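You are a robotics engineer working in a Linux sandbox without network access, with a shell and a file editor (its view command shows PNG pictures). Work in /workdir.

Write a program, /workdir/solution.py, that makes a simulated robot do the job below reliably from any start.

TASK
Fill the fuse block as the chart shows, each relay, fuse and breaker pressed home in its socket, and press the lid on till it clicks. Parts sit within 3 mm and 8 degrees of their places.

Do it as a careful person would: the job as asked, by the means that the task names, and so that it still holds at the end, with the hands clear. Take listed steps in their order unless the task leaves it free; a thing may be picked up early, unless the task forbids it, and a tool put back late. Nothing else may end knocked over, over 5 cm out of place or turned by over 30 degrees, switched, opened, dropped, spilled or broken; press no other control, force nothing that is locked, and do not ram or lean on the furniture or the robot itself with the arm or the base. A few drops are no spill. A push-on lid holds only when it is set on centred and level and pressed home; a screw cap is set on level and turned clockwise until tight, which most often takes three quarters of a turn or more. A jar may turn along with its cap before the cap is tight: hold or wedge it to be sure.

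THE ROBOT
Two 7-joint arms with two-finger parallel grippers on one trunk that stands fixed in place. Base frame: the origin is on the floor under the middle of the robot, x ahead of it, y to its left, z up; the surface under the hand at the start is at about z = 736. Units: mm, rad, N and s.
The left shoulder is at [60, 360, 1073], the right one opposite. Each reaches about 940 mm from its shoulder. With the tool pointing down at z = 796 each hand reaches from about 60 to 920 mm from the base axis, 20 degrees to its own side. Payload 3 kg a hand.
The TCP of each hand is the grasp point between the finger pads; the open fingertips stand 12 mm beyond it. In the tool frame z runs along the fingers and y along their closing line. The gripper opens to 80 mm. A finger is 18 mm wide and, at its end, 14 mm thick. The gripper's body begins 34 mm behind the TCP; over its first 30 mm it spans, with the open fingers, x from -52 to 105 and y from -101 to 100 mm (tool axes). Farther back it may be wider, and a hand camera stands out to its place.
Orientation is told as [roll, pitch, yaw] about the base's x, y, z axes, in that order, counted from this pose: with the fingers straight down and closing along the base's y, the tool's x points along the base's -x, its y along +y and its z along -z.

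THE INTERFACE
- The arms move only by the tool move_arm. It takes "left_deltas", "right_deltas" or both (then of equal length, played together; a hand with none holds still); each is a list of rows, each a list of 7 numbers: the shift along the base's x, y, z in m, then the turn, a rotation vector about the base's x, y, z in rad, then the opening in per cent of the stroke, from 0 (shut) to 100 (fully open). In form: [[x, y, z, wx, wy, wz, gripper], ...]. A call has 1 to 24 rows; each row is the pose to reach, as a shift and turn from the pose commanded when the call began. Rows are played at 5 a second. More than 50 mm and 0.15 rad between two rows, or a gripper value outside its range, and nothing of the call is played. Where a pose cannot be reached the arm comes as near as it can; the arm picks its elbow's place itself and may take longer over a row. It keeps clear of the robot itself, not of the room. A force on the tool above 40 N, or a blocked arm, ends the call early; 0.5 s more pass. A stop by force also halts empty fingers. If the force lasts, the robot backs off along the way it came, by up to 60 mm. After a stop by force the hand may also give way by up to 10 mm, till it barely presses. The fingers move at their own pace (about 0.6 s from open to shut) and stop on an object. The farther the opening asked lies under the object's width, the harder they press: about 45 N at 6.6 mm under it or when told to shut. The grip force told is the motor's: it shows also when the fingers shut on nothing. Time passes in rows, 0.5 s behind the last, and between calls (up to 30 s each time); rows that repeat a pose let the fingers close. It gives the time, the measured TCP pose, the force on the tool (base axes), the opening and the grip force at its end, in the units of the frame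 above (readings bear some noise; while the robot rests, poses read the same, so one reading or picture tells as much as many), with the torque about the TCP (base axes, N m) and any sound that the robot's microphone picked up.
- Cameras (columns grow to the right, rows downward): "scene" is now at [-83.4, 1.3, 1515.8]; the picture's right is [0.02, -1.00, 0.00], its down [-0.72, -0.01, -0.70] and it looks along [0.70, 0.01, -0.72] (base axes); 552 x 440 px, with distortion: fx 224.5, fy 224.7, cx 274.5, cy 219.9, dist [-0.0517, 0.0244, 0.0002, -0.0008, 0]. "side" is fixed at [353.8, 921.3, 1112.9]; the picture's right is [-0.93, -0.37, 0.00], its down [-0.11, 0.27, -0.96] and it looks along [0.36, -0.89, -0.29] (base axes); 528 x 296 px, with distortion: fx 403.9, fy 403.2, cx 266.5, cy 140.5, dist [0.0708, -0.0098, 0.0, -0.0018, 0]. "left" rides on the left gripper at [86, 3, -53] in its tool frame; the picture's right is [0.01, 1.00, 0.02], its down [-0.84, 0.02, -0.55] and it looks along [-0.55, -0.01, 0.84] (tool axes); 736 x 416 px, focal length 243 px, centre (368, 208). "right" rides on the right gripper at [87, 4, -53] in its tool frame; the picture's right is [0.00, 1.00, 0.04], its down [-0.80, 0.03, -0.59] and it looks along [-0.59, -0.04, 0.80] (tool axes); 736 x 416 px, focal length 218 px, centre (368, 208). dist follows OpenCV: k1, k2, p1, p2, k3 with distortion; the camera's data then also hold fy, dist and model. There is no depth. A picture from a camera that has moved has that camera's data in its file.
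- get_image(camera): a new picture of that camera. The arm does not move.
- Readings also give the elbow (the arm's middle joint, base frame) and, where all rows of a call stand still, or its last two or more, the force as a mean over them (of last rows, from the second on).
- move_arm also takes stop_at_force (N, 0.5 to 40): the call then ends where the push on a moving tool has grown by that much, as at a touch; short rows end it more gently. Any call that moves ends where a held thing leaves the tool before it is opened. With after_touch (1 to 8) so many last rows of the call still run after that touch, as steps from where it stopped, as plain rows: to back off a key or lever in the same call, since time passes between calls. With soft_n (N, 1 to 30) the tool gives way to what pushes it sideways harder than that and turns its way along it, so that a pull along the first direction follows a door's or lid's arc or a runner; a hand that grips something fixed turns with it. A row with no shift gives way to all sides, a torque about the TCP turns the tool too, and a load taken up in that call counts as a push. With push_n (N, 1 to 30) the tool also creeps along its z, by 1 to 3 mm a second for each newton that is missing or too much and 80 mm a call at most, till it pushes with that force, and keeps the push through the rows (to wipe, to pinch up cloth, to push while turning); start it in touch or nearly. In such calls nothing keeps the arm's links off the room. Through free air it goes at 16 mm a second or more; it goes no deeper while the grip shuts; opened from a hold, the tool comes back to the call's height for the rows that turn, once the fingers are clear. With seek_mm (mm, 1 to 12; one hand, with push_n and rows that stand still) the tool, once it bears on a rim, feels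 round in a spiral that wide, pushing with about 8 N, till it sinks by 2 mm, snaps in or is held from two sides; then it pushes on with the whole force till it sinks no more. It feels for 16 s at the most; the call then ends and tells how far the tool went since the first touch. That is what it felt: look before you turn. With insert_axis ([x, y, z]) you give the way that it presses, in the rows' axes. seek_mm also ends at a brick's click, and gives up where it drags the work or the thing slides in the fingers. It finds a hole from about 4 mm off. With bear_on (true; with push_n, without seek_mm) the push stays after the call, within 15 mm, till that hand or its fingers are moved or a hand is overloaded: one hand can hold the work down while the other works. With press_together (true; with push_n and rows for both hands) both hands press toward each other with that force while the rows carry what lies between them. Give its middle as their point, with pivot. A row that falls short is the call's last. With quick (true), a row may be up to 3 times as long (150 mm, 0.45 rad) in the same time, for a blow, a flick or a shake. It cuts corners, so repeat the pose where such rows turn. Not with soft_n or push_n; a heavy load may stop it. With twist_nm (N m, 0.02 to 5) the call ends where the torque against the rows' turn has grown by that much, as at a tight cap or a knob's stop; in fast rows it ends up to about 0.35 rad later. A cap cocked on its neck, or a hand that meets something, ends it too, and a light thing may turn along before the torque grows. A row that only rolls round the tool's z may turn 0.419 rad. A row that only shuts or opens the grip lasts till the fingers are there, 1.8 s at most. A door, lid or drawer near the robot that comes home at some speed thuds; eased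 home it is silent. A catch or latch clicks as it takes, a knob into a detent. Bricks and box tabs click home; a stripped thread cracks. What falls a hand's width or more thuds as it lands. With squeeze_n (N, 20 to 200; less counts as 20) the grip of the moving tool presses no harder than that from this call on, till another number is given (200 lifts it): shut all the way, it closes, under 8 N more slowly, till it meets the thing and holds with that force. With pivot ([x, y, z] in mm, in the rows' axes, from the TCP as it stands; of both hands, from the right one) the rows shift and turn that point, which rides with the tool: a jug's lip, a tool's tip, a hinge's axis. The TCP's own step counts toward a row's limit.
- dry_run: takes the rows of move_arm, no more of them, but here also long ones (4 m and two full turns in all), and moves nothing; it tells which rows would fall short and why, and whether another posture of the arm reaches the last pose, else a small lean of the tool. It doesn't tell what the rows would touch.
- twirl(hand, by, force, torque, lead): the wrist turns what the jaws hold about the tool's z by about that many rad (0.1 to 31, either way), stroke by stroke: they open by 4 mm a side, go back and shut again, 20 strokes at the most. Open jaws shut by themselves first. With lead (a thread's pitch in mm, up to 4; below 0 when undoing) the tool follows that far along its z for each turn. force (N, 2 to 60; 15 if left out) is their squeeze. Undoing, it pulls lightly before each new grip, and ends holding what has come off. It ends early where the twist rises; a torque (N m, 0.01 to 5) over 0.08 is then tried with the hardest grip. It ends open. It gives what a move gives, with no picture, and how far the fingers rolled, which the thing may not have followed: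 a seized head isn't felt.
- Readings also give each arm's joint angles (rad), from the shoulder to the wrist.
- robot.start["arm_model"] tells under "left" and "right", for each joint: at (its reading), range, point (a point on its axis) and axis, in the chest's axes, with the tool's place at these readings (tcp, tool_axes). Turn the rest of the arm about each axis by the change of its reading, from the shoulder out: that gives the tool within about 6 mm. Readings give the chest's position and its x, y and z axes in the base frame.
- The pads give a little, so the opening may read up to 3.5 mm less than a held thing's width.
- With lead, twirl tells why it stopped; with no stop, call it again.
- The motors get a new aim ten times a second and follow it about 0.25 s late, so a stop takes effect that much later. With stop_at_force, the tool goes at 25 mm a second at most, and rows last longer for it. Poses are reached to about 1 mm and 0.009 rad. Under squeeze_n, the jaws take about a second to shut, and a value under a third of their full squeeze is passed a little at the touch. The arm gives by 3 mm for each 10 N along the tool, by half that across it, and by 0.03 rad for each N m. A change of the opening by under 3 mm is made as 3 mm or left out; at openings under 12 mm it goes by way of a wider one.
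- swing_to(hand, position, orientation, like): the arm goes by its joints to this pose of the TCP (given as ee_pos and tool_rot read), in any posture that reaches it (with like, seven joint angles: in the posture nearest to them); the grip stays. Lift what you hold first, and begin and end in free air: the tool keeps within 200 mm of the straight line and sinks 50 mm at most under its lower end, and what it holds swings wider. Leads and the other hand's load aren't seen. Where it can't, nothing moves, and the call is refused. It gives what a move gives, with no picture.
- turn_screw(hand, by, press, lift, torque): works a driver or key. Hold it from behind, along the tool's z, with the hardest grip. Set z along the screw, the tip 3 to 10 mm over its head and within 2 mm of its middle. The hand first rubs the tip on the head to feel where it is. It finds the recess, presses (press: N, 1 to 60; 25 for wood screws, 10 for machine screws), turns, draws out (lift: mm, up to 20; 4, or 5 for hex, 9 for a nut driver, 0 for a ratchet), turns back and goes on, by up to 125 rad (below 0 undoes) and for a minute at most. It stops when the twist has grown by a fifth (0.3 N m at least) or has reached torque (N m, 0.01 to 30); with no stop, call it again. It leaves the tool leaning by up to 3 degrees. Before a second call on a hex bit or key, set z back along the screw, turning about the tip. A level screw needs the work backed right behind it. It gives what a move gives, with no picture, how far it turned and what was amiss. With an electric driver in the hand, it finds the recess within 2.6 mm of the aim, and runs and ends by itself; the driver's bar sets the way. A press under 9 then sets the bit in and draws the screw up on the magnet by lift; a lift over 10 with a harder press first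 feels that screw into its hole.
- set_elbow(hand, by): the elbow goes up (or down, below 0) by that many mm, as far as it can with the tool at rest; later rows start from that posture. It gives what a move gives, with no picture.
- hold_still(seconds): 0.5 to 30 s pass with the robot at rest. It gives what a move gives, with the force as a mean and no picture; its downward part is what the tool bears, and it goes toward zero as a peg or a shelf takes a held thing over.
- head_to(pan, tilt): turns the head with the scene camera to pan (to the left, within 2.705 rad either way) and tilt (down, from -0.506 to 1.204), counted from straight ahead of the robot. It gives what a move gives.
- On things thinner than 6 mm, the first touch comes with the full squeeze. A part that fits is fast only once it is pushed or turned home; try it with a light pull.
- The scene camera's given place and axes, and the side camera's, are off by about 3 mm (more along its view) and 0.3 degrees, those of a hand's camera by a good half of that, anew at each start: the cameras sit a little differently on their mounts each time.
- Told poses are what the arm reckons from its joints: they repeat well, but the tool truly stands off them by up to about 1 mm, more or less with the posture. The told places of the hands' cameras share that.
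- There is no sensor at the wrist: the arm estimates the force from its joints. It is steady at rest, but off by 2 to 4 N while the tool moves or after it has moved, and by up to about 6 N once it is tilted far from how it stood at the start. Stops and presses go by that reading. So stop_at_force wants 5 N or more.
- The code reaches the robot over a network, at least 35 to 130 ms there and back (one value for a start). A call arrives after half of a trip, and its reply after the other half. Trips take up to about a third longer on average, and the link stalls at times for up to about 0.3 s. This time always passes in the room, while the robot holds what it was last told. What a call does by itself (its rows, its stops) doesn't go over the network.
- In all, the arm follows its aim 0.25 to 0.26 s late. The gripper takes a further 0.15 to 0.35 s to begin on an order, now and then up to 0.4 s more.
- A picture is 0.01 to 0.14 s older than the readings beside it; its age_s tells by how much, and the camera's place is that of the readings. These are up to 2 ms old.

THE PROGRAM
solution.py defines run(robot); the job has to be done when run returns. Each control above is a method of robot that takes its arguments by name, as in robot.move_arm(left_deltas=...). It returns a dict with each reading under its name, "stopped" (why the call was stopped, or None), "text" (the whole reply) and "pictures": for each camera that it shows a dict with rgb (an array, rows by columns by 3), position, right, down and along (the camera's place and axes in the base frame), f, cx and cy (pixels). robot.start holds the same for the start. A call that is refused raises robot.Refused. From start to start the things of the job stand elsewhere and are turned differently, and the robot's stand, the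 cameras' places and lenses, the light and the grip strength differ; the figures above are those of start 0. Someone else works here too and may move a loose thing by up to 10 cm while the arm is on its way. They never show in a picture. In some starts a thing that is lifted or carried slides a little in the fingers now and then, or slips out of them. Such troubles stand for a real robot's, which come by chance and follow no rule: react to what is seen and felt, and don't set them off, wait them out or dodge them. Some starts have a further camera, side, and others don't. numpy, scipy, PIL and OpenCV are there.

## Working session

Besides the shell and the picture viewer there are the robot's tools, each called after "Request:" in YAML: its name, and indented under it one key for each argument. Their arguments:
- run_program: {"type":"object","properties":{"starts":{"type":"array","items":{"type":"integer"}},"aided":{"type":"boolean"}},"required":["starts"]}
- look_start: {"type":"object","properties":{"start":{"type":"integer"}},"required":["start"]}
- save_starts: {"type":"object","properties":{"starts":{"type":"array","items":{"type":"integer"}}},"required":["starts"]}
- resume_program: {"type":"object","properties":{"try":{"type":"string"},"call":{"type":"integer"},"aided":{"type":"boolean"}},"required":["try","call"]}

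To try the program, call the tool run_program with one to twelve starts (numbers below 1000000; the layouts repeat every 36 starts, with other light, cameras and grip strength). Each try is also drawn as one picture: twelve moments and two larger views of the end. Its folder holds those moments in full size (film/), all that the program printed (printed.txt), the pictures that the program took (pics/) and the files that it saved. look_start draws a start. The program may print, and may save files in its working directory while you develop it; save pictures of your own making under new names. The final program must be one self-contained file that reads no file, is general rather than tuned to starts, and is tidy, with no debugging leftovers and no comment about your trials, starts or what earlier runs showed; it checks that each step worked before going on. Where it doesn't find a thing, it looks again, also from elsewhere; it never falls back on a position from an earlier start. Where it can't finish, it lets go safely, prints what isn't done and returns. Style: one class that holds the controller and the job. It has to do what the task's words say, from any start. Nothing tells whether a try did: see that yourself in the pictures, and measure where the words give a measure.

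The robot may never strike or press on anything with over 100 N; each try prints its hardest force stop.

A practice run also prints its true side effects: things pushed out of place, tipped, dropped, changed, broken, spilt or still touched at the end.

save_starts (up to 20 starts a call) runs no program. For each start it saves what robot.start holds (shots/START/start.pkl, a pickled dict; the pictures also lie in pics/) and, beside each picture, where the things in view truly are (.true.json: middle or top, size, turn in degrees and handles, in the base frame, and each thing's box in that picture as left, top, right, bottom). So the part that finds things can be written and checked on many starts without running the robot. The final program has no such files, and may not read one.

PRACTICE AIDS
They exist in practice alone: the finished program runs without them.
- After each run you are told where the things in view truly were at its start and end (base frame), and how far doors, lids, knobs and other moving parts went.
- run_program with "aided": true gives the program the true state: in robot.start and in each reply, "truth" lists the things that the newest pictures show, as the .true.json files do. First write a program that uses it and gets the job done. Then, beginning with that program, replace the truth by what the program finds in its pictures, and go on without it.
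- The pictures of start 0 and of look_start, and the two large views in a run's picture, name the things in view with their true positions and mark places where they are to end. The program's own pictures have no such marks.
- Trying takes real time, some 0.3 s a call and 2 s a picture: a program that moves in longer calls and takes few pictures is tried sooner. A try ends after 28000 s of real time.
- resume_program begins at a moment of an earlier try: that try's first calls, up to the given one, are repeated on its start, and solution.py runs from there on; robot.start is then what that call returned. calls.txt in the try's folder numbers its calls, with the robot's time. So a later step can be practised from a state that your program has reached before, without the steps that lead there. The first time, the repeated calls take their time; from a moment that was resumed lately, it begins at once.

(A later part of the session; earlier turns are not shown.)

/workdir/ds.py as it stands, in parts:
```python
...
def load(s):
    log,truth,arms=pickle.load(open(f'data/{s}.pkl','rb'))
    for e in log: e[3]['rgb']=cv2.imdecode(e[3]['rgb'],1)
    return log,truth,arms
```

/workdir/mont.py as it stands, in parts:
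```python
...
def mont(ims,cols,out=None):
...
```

View /workdir/v/a.png

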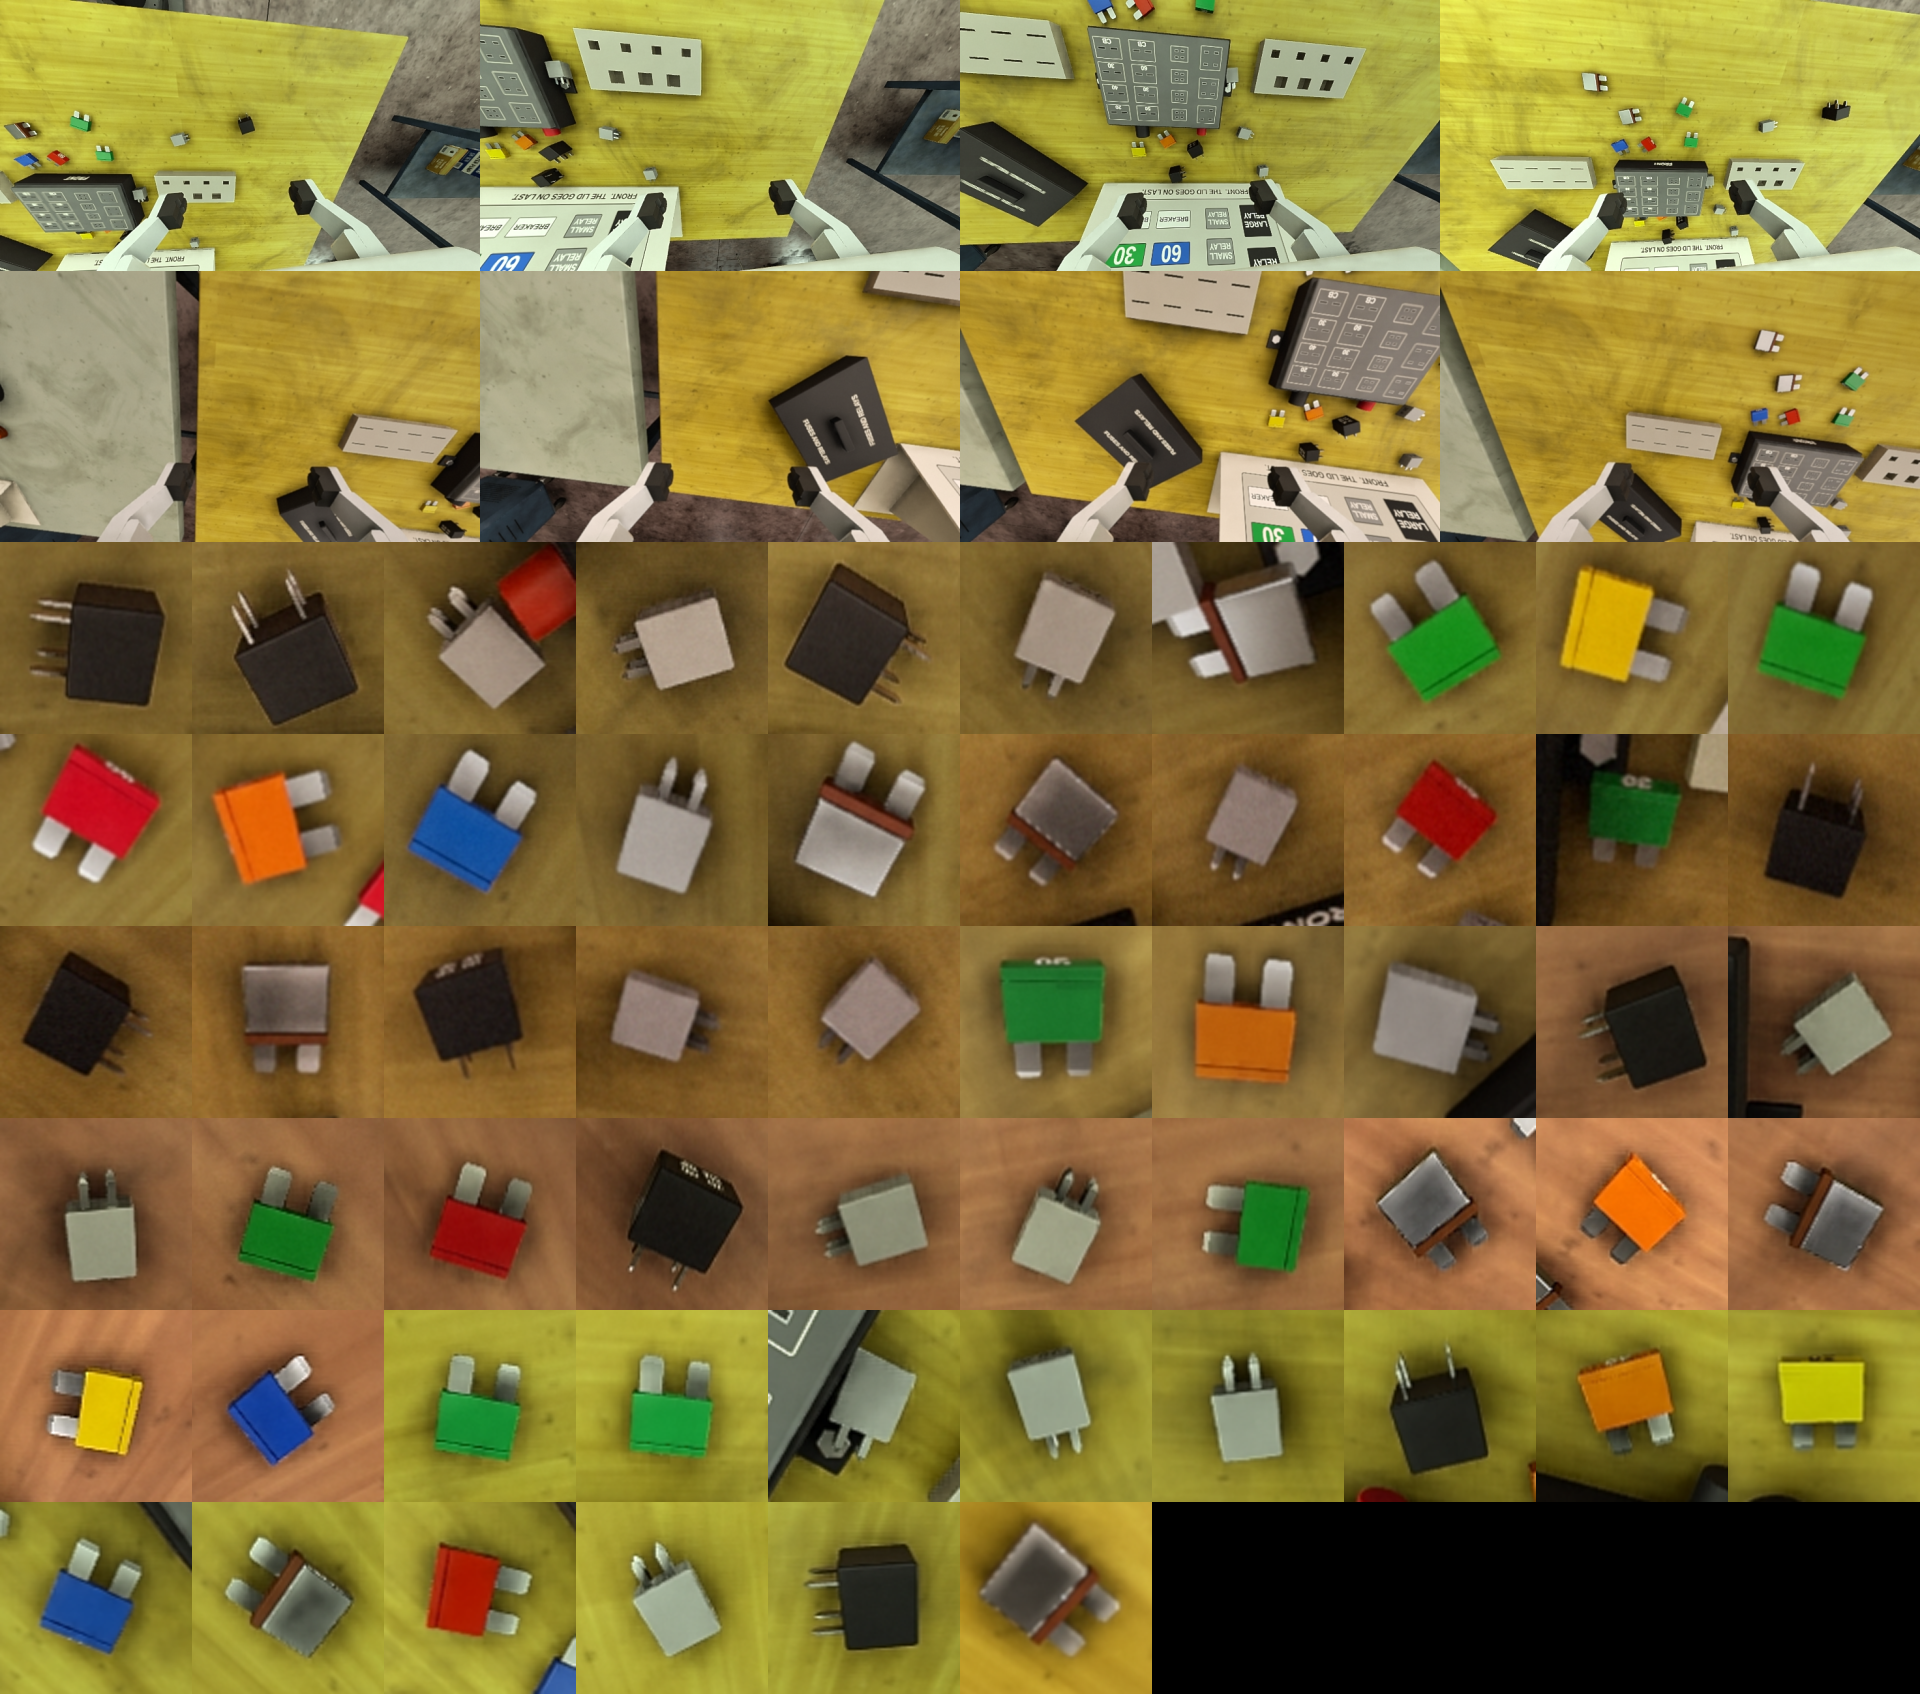

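```bash
cd /workdir && ls && cat src/00_head.py src/10_geom.py src/30_motion.py
```

```text
blk.npy
cal1.py
cal2.py
data
ds.py
exp
mont.py
pics
runs
shots
show.py
solution.py
src
start0
tr.py
ut.py
v
"""Fill a fuse block as its chart shows, then press the lid on.

The loose parts lie on their sides. One hand picks a part up by its edges and offers it to the
other, which takes it from the top and presses it into its socket until it snaps. Lengths are in
mm and angles in rad; a pose is a 4 x 4 matrix in the base frame.
"""
from itertools import product
from types import SimpleNamespace as Record

import cv2
import numpy as np
from scipy import ndimage
from scipy.optimize import least_squares, linear_sum_assignment
from scipy.spatial.transform import Rotation

HANDS = ("left", "right")
OTHER = {"left": "right", "right": "left"}
SIDE = {"left": 1, "right": -1}
DEG = np.pi / 180
UP = np.array([0.0, 0.0, 1.0])
TOOL_DOWN = np.diag([-1.0, 1.0, -1.0, 1.0])
STROKE = 80.0
FINGERTIP = 12.0
ROUGH_TABLE_HEIGHT = 738.0


def shift(x=0.0, y=0.0, z=0.0):
    """Translation; arrays give a stack of poses."""
    offset = np.stack(np.broadcast_arrays(x, y, z), -1)
    pose = np.tile(np.eye(4), offset.shape[:-1] + (1, 1))
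    pose[..., :3, 3] = offset
    return pose


def turn(x=0.0, y=0.0, z=0.0):
    """Rotation by a rotation vector; arrays give a stack of poses."""
    vector = np.stack(np.broadcast_arrays(x, y, z), -1)
    pose = np.tile(np.eye(4), vector.shape[:-1] + (1, 1))
    matrices = Rotation.from_rotvec(vector.reshape(-1, 3)).as_matrix()
    pose[..., :3, :3] = matrices.reshape(vector.shape + (3,))
    return pose


def inverse(pose):
    return np.linalg.inv(pose)


def apply(pose, points):
    """Points (n, 3) of a pose's own frame, in the outer frame."""
    return points @ np.swapaxes(pose[..., :3, :3], -1, -2) + pose[..., None, :3, 3]


def place(pose):
    return pose[..., :3, 3]


def length(vectors):
    return np.linalg.norm(vectors, axis=-1)


def rotation_between(start, goal):
    relative = goal[..., :3, :3] @ np.swapaxes(start[..., :3, :3], -1, -2)
    return Rotation.from_matrix(relative).as_rotvec()


def heading(vector):
    return np.arctan2(vector[..., 1], vector[..., 0])


def grid(*axes):
    """All combinations of the axes' values, one flat array for each axis."""
    return [values.ravel() for values in np.meshgrid(*axes, indexing="ij")]


def corners(low, high):
    return np.array(list(product(*zip(low, high))), float)


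def project(view, points):
    """Pixel coordinates of points; what lies behind the camera lands far outside."""
    local = (points - place(view.camera)) @ view.camera[:3, :3]
    return view.centre + view.focal * local[..., :2] / np.maximum(local[..., 2:], 1e-3)


def sample(image, pixels, interpolation=cv2.INTER_LINEAR):
    """Values of an image at a two-dimensional array of pixel coordinates."""
    return cv2.remap(image, pixels.astype(np.float32), None, interpolation)

    # ------------------------------------------------------------------ kinematics

    def pose(self, hand):
        """The tool's measured pose, corrected for the offset between the arms."""
        attitude = np.eye(4)
        attitude[:3, :3] = Rotation.from_euler("xyz", self.state[hand + "_tool_rot"]).as_matrix()
        return shift(*(self.state[hand + "_ee_pos"] + self.arm_offset[hand])) @ attitude @ TOOL_DOWN

    def joints(self, hand):
        return np.array(self.state[hand + "_joint angles"])

    def opening(self, hand):
        return self.state[hand + "_opening"]

    def shoulder(self, hand):
        return apply(self.chest, np.array(self.arms[hand]["point"]))[0]

    def forward(self, hand, joints):
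        """Tool poses, joint axes and joint points for a stack of joint angles."""
        arm = self.arms[hand]
        frame = np.tile(self.chest, (len(joints), 1, 1))
        axes, points = [], []
        for axis, point, angle in zip(arm["axis"], np.array(arm["point"]), (joints - arm["at"]).T):
            axes.append(frame[:, :3, :3] @ axis)
            points.append(frame[:, :3, :3] @ point + place(frame))
            step = turn(*np.outer(axis, angle))
            step[:, :3, 3] = point - step[:, :3, :3] @ point
            frame = frame @ step
        tool = shift(*arm["tcp"])
        tool[:3, :3] = np.transpose(arm["tool_axes"])
        return frame @ tool, np.stack(axes, 1), np.stack(points, 1)

    def solve(self, hand, goals, seeds=None, margin=0.12):
        """Elbow-up joint angles for a stack of poses, and which of them are reached."""
        low, high = np.transpose(self.arms[hand]["range"]) + [[margin], [-margin]]
        low[3] = 0.55 + margin
        low[2], high[2] = -0.9, 0.9
        if seeds is None:
            bearing = heading(place(goals) - self.shoulder(hand))
            yaw = np.arctan2(-goals[:, 0, 1] - goals[:, 1, 0], goals[:, 1, 1] - goals[:, 0, 0])
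            gap = (low[6] + high[6]) / 2 - np.pi
            joints = np.tile([0.0, 0.3, 0.0, 1.9, 0.0, 0.9, 0.0], (len(goals), 1))
            joints[:, 0] = -SIDE[hand] * bearing
            joints[:, 6] = (SIDE[hand] * (yaw - bearing) - gap) % (2 * np.pi) + gap
        else:
            joints = np.broadcast_to(seeds, (len(goals), 7))
        for step in range(30):
            poses, axes, points = self.forward(hand, joints)
            error = np.hstack([(place(goals) - place(poses)) / 300, rotation_between(poses, goals)])
            reached = np.abs(error).max(1) < 1e-3
            settling = seeds is None and step < 12
            if reached.all() and not settling:
                break
            levers = np.cross(axes, place(poses)[:, None] - points) / 300
            columns = np.concatenate([levers, axes], 2)
            pull = joints * [0, 0, -0.4 * settling, 0, 0, 0, 0]
            free = np.ones(joints.shape, bool)
            for _ in range(2):
                active = columns * free[..., None]
                jacobian = np.swapaxes(active, 1, 2)
                rest = error[..., None] - jacobian @ pull[..., None]
                weights = np.linalg.solve(jacobian @ active + 3e-4 * np.eye(6), rest)
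                change = pull + (active @ weights)[..., 0]
                free = ~((joints >= high) & (change > 0) | (joints <= low) & (change < 0))
            change /= np.maximum(1, np.abs(change).max(1, keepdims=True) / 0.4)
            joints = np.clip(joints + change, low, high)
        return joints, reached

    # ------------------------------------------------------------------ motion

    def move(self, hand, goal=None, opening=None, step=45.0, rest=0, **options):
        """Go straight to a pose, so many mm a row. Returns whether nothing stopped the move."""
        if opening is not None:
            self.asked_opening[hand] = float(np.clip(opening, 0, STROKE))
        while True:
            start = self.pose(hand)
            end = start if goal is None else goal
            way, twist = place(end) - place(start), rotation_between(start, end)
            count = int(max(length(way) / step, length(twist) / 0.14)) + 1
            shares = [*np.arange(1, count + 1) / count, *[1.0] * rest]
            percent = 100 * self.asked_opening[hand] / STROKE
            rows = [np.r_[way * share / 1000, twist * share, percent].tolist() for share in shares]
            self.state = self.robot.move_arm(**{hand + "_deltas": rows[:24]}, **options)
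            if self.state["stopped"] or any("out of reach" in key for key in self.state):
                return False
            if count <= 24:
                return True

    def swing(self, hand, goal, joints):
        """Go by the joints to a pose in the given posture."""
        angles = Rotation.from_matrix((goal @ TOOL_DOWN)[:3, :3]).as_euler("xyz")
        try:
            self.state = self.robot.swing_to(
                hand=hand, position=(place(goal) - self.arm_offset[hand]).tolist(),
                orientation=angles.tolist(), like=joints.tolist())
        except self.robot.Refused:
            return False
        return not self.state["stopped"]
```

```bash
cd /workdir && cat exp/collect_mid.py exp/collect_end.py ds.py tr.py ut.py show.py mont.py
```

```text
import pickle
class Job:
    def __init__(self, robot):
        self.robot = robot
        self.state = robot.start
        self.arms = robot.start["arm_model"]
        self.chest = shift(*robot.start["chest position"])
        self.chest[:3, :3] = np.transpose(robot.start["chest axes"])
        self.asked_opening = dict.fromkeys(HANDS, STROKE)
        self.arm_offset = {hand: np.zeros(3) for hand in HANDS}
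def run(robot):
    j=Job(robot); log=[]; truth={}
    def note(r):
        for t in r['truth']: truth[(t['name'],tuple(t['centre']))]=t
    note(robot.start)
    def go(h,T):
        q,ok=j.solve(h,T.reshape(-1,4,4)); cost=np.abs(q-j.joints(h)).max(1)+100*~ok; k=cost.argmin()
        if not ok[k]: print('no ik'); return False
        r=j.swing(h,T.reshape(-1,4,4)[k],q[k])
        if not r: print('swing failed',j.state['stopped'])
        return r
    def shot(h,tag):
        r=robot.get_image(camera=h); note(r); p=dict(r['pictures'][h]); p['rgb']=cv2.imencode('.png',p['rgb'])[1]
        log.append((tag,h,{k:v for k,v in j.state.items() if k not in('pictures','truth','text')},p,r['truth']))
    park=lambda h:go(h,shift(380,SIDE[h]*430,980)@TOOL_DOWN)
    park('right')
    for h in HANDS:
        for x,y in((520,450),(790,450),(760,130),(520,130)):
            go(h,shift(x,SIDE[h]*y,950)@turn(y=10*DEG)@TOOL_DOWN); j.state=robot.hold_still(seconds=.5); shot(h,'survey')
        tz=np.median([t['foot_top_z'][0] for t in truth.values()])
        todo=[t for t in truth.values() if (t['centre'][1]>0)==(h=='left') and 'lid' not in t['name']]
        while todo:
            t=min(todo,key=lambda t:length(t['centre']-place(j.pose(h)))); todo.remove(t)
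            T=shift(*t['centre'][:2],tz+100)@turn(z=np.arange(0,360,15)*DEG)@shift(45,0,0)@TOOL_DOWN
            if go(h,T): shot(h,('close',t))
        park(h)
    pickle.dump((log,list(truth.values()),j.arms),open('data.pkl','wb'))
import pickle,glob,cv2,numpy as np
from mont import mont
def load(s):
    log,truth,arms=pickle.load(open(f'data/{s}.pkl','rb'))
    for e in log: e[3]['rgb']=cv2.imdecode(e[3]['rgb'],1)
    return log,truth,arms
import json,glob,pickle,numpy as np
def truth(s):
    out=[]
    for f in sorted(glob.glob(f'shots/{s}/pics/*.true.json')):
        for t in json.load(open(f))['things']:
            if not any(o['name']==t['name'] and o.get('centre')==t.get('centre') for o in out): out.append(t)
    return out
import json,cv2,glob,numpy as np
from mont import mont
np.set_printoptions(linewidth=200,suppress=True,precision=2)
def load(f):
    f=sorted(glob.glob(f+'*.png'))[0]
    c=json.load(open(f[:-4]+'.json')); c={k:(np.array(v) if isinstance(v,list) else v) for k,v in c.items()}
    c['rgb']=cv2.imread(f)[:,:,::-1].copy(); return c
def proj(c,P):
    d=np.asarray(P,float)-c['position']; z=d@c['along']
    return np.stack([c['cx']+c['f']*(d@c['right'])/z,c['cy']+c['f']*(d@c['down'])/z],-1)
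def rect(c,o,ex,ey,xr,yr,s,grid=10):
    xs=np.arange(xr[0],xr[1],1/s); ys=np.arange(yr[0],yr[1],1/s)
    P=np.array(o,float)+xs[None,:,None]*np.array(ex,float)+ys[:,None,None]*np.array(ey,float)
    uv=(proj(c,P)-0.5).astype(np.float32)
    im=cv2.remap(c['rgb'][:,:,::-1].copy(),uv[...,0],uv[...,1],cv2.INTER_CUBIC)
    if grid:
        ov=im.copy()
        for x in range(int(np.ceil(xr[0]/grid))*grid,int(xr[1]),grid):
            u=int((x-xr[0])*s); cv2.line(ov,(u,0),(u,9999),(0,255,0) if x%(5*grid) else (0,0,255),1)
        for y in range(int(np.ceil(yr[0]/grid))*grid,int(yr[1]),grid):
            u=int((y-yr[0])*s); cv2.line(ov,(0,u),(9999,u),(0,255,0) if y%(5*grid) else (0,0,255),1)
        im=cv2.addWeighted(im,.7,ov,.3,0)
        for x in range(int(np.ceil(xr[0]/grid/2))*grid*2,int(xr[1]),grid*2): cv2.putText(im,str(x),(int((x-xr[0])*s),12),0,.4,(255,255,0))
        for y in range(int(np.ceil(yr[0]/grid/2))*grid*2,int(yr[1]),grid*2): cv2.putText(im,str(y),(0,int((y-yr[0])*s)),0,.4,(255,255,0))
    return im
import sys,glob,cv2
from mont import *
# usage: show.py run cols scale [crop x0,y0,x1,y1|-] names...
run,cols,sc,crop=sys.argv[1],int(sys.argv[2]),float(sys.argv[3]),sys.argv[4]
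d=glob.glob(f'runs/{run}*')[0]
fs=[]
for n in sys.argv[5:]: fs+=sorted(glob.glob(f'{d}/pics/{n}*.png'))
ims=[]
for f in fs:
    i=cv2.imread(f)
    if crop!='-':
        x0,y0,x1,y1=map(int,crop.split(',')); i=i[y0:y1,x0:x1]
    i=cv2.resize(i,None,fx=sc,fy=sc,interpolation=cv2.INTER_CUBIC if sc>1 else cv2.INTER_AREA)
    cv2.putText(i,f.split('/')[-1][:-4],(3,14),0,0.5,(0,255,255),1); ims.append(i)
mont(ims,cols,'v/a.png')
import cv2,numpy as np,sys
def mont(ims,cols,out=None):
    h=max(i.shape[0] for i in ims); w=max(i.shape[1] for i in ims)
    rows=(len(ims)+cols-1)//cols
    M=np.zeros((rows*h,cols*w,3),np.uint8)
    for k,i in enumerate(ims):
        if i.ndim==2: i=cv2.cvtColor(i,cv2.COLOR_GRAY2BGR)
        M[k//cols*h:k//cols*h+i.shape[0],k%cols*w:k%cols*w+i.shape[1]]=i
    if out: cv2.imwrite(out,M)
    return M
```

```bash
cd /workdir && cat cal2.py exp/e1.py; ls runs data
```

```text
from ut import *
import pickle
from scipy.optimize import least_squares
from scipy.spatial.transform import Rotation as Rot
rv=lambda v:Rot.from_rotvec(v).as_matrix()
L=pickle.load(open('runs/005_start0/cal0.pkl','rb'))
SO=[('L',x,74) for x in(44,0,-44)]+[(k,x,y) for k,y in(('S',26),('F',-28),('F',-76)) for x in(46.5,15.5,-15.5,-46.5)]
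PR={'L':((16,16),(8,7.75),(1.6,3.5)),'S':((10,13),(4.05,4.45),(1.6,2.35)),'F':((13,17.9),(0,8.35),(1.45,4.9))}
S=3
def templ(k):
    (a,b),(sx,sy),(hx,hy)=PR[k]
    g=np.arange(-20*S,20*S+1)/S; X,Y=np.abs(np.meshgrid(g,g,indexing='ij'))
    d=np.minimum(abs(np.maximum(X-a,Y-b)),abs(np.maximum(abs(X-sx)-hx,abs(Y-sy)-hy))+.5)
    t=np.exp(-d**2/2/.6**2).astype(np.float32); m=int((20-a-2)*S); n=int((20-b-2)*S)
    return t[m:t.shape[0]-m,n:t.shape[1]-n]
def cam(h,s,p,x):
    c=dict(p); Rt=Rot.from_euler('xyz',s[h+'_tool_rot']).as_matrix()@np.diag([-1,1,-1]); e=x[5:11] if h=='left' else x[11:17]
    c['position']=p['position']+Rt@e[:3]+(x[17:20] if h=='right' else 0)
    Q=rv(Rt@e[3:]*1e-3)
    for k in('right','down','along'): c[k]=Q@p[k]
    c['f']=p['f']*(1+x[20+(h=='right')]*1e-3)
    return c
x=np.zeros(22);x[:5]=[700,2,780,-2.2,1.0535]
def sock(x): return x[:3]+np.array([[a,b,0] for k,a,b in SO])@rv([0,0,np.radians(x[3])]).T*x[4]
for it in range(2):
  obs=[]
  for h,s,p in L:
    c=cam(h,s,p,x); R=rv([0,0,np.radians(x[3])])*x[4]; g=cv2.cvtColor(p['rgb'],cv2.COLOR_RGB2GRAY).astype(np.float32); o=[]
    for j,((k,a,b),P) in enumerate(zip(SO,sock(x))):
        t=templ(k); m=5*S
        gx=(np.arange(t.shape[0]+2*m)-t.shape[0]//2-m)/S;gy=(np.arange(t.shape[1]+2*m)-t.shape[1]//2-m)/S
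        uv=(proj(c,P+gx[:,None,None]*R[:,0]+gy[None,:,None]*R[:,1])-.5).astype(np.float32)
        im=cv2.remap(g,uv[...,0],uv[...,1],cv2.INTER_CUBIC)
        r=cv2.matchTemplate(im,t,cv2.TM_CCOEFF_NORMED); i0,j0=np.unravel_index(r[1:-1,1:-1].argmax(),r[1:-1,1:-1].shape);i0+=1;j0+=1
        if r[i0,j0]<.55: continue
        sub=lambda a,b,c:.5*(a-c)/(a-2*b+c)
        o.append((j,proj(c,P+(i0+sub(*r[i0-1:i0+2,j0])-m)/S*R[:,0]+(j0+sub(*r[i0,j0-1:j0+2])-m)/S*R[:,1])))
    obs.append(o)
  def res(x,split=False):
    P=sock(x); r=[(proj(cam(h,s,p,x),P[[j for j,_ in o]])-[u for _,u in o]).ravel() for (h,s,p),o in zip(L,obs)]
    return r if split else np.concatenate(r)
  x=least_squares(res,x,loss='soft_l1',f_scale=.3).x
  print(x[:4],x[4],x[5:11],x[11:17],x[17:],[len(o) for o in obs]); print(np.array([r.std() for r in res(x,True)]))
K=1.05
DIM={'F':(29.2,8.5,21.6,12.7),'C':(30,11,26.5,12.7),'S':(22.5,15,25,10),'L':(28,28,25,11)}
Z=np.array([0,0,1.])
OFF={'left':np.zeros(3),'right':np.array([-.15,-.86,1.46])}
def rep(b,h,tag=''):
    s=b.s; print(tag,round(s['t'],1),h,s[h+'_ee_pos'],s[h+'_tool_rot'],s[h+'_wrist_force'],s[h+'_opening'],s[h+'_grip_force'],{k:v for k,v in s.items() if not k.startswith(('left_','right_','chest','head','truth','pictures','text','left j','right j','stopped')) and k!='t'})
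def fetch(b,G,kind,c,ang,al=10):
    I='left' if G=='right' else 'right'; sg=1 if G=='left' else -1
    w,t,hb,lp=np.array(DIM[kind])*K; al=D(al)
    u=np.array([np.cos(D(ang)),np.sin(D(ang)),0]); tz=737.3-OFF[G][2]
    o=np.array([*c,tz+t/2])+u*(hb-lp)/2
    zg=-Z*np.cos(al)-u*np.sin(al); xg=u*np.cos(al)-Z*np.sin(al); R=np.c_[xg,np.cross(zg,xg),zg]
    q=o-u*5; h=tz+1+12*np.cos(al)+9*np.sin(al); h=max(h,q[2]); p=q-zg*(h-q[2])/np.cos(al)
    travel(b,G,p+Z*110,R); b.go(G,p+Z*25,R,g=w+16);b.pic(G); b.go(G,p,R,step=10); rep(b,G,'at'); b.go(G,g=0); rep(b,G,'shut');b.pic(G)
    p,R=b.pose(G)
    oL=R.T@(o-p); oL[1]=0
    b.go(G,p+Z*80); rep(b,G,'lift')
    RG=Rx(-sg*(D(45)+al))@Rz(-sg*D(90))@R0; RI=Rx(sg*D(45))@R0
    H=np.array([480,0,880.])
    travel(b,G,H-RG@oL,RG); b.pic(G)
    p,R=b.pose(G); o=p+R@oL+OFF[G]-OFF[I]; zi=RI[:,2]
    zI=hb-2
    b.go(I,o-zi*(zI+90),RI,g=t+14)
    b.go(I,o-zi*(zI+30),RI);b.pic(I); b.go(I,o-zi*(zI+18),RI); b.pic(G)
    b.go(I,o-zi*zI,RI,step=5); rep(b,I,'I at');rep(b,G); b.pic(I);b.pic(G)
    b.go(I,g=0); rep(b,I,'I shut');rep(b,G)
    b.go(G,g=w+14); rep(b,I,'G open');b.pic(G)
    b.go(G,b.pose(G)[0]-RG[:,2]*30); b.pic(G);b.pic(I)
    b.go(G,b.pose(G)[0]-RG[:,2]*100); b.go(G,[450,sg*330,930],R0)
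    return I,zI,lp,t
def over(b,I,sx,sy,zI,lp,yaw,err=(0,0)):
    P=np.array([697.39,2.2,781.3])+Rz(D(-2.09))@[sx*1.0464+err[0],sy*1.0464+err[1],0]-OFF[I]
    R=Rz(D(yaw-2.09))@R0
    b.go(I,P+Z*(zI+lp+60),R); b.go(I,P+Z*(zI+lp+5),R); b.go(I,P+Z*(zI+lp+3),R); b.pic(I); print('home would be',P+Z*zI); rep(b,I,'over')
    return P+Z*zI,R
def leave(b,I,t):
    b.pic(I);b.go(I,g=t+7); b.go(I,b.pose(I)[0]+Z*50); b.pic(I); b.go(I,[450,330 if I=='left' else -330,930],R0)
    print([x for x in b.s['truth'] if x['centre'][2]>770])
data:
16.pkl
19.pkl
23.pkl
3.pkl

runs:
003_start0
004_start0
005_start0
006_start0
007_start0
008_start0
009_start0
010_start0
012_start16
012_start19
012_start23
012_start3
```

```bash
cd /workdir && python -c "
import ds,cv2
from mont import mont
log,truth,arms=ds.load(23)
ims=[cv2.resize(e[3]['rgb'][:,:,::-1],None,fx=1,fy=1) for e in log if e[0]=='survey']
mont(ims,2,'v/a.png')
for t in truth: print(t)
print(log[0][3].keys())
"
```

```text
{'name': 'large relay', 'centre': [822.0, 130.0, 761.0], 'size': [28.0, 28.0, 35.0], 'yaw': 24.0, 'tilt': 90, 'foot_top_z': [747.0, 775.0]}
{'name': 'large relay', 'centre': [520.0, 473.0, 761.0], 'size': [28.0, 28.0, 35.0], 'yaw': -166.0, 'tilt': 90, 'foot_top_z': [747.0, 775.0]}
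{'name': 'large relay', 'centre': [879.0, 83.0, 761.0], 'size': [28.0, 28.0, 35.0], 'yaw': 99.0, 'tilt': 90, 'foot_top_z': [747.0, 775.0]}
{'name': 'small relay', 'centre': [681.0, 205.0, 759.0], 'size': [22.0, 15.0, 34.0], 'yaw': -89.0, 'tilt': 103, 'foot_top_z': [747.0, 770.0]}
{'name': 'small relay', 'centre': [544.0, 336.0, 754.0], 'size': [22.0, 15.0, 34.0], 'yaw': 9.0, 'tilt': 90, 'foot_top_z': [747.0, 762.0]}
{'name': 'small relay', 'centre': [905.0, 292.0, 754.0], 'size': [22.0, 15.0, 34.0], 'yaw': -88.0, 'tilt': 90, 'foot_top_z': [747.0, 762.0]}
{'name': 'small relay', 'centre': [794.0, 242.0, 754.0], 'size': [22.0, 15.0, 34.0], 'yaw': -20.0, 'tilt': 90, 'foot_top_z': [747.0, 762.0]}
{'name': 'red fuse', 'centre': [567.0, 65.0, 751.0], 'size': [29.0, 9.0, 34.0], 'yaw': -153.0, 'tilt': 87, 'foot_top_z': [746.0, 756.0]}
{'name': 'green fuse', 'centre': [490.0, 157.0, 751.0], 'size': [29.0, 9.0, 34.0], 'yaw': 60.0, 'tilt': 87, 'foot_top_z': [746.0, 756.0]}
{'name': 'blue fuse', 'centre': [568.0, 10.0, 751.0], 'size': [29.0, 9.0, 34.0], 'yaw': -74.0, 'tilt': 87, 'foot_top_z': [746.0, 756.0]}
{'name': 'circuit breaker', 'centre': [498.0, 46.0, 752.0], 'size': [30.0, 11.0, 39.0], 'yaw': 5.0, 'tilt': 91, 'foot_top_z': [747.0, 758.0]}
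{'name': 'yellow fuse', 'centre': [810.0, 4.0, 751.0], 'size': [29.0, 9.0, 34.0], 'yaw': 87.0, 'tilt': 87, 'foot_top_z': [746.0, 756.0]}
{'name': 'orange fuse', 'centre': [792.0, 68.0, 751.0], 'size': [29.0, 9.0, 34.0], 'yaw': 116.0, 'tilt': 87, 'foot_top_z': [746.0, 756.0]}
{'name': 'green fuse', 'centre': [563.0, 166.0, 751.0], 'size': [29.0, 9.0, 34.0], 'yaw': 78.0, 'tilt': 87, 'foot_top_z': [746.0, 756.0]}
{'name': 'circuit breaker', 'centre': [432.0, -2.0, 752.0], 'size': [30.0, 11.0, 39.0], 'yaw': -10.0, 'tilt': 91, 'foot_top_z': [747.0, 758.0]}
{'name': 'fuse block lid', 'centre': [848.0, -257.0, 775.0], 'size': [204.0, 145.0, 55.0], 'yaw': 34.0, 'tilt': 0, 'foot_top_z': [747.0, 802.0]}
dict_keys(['position', 'right', 'down', 'along', 'f', 'cx', 'cy', 'age_s', 'rgb'])
```

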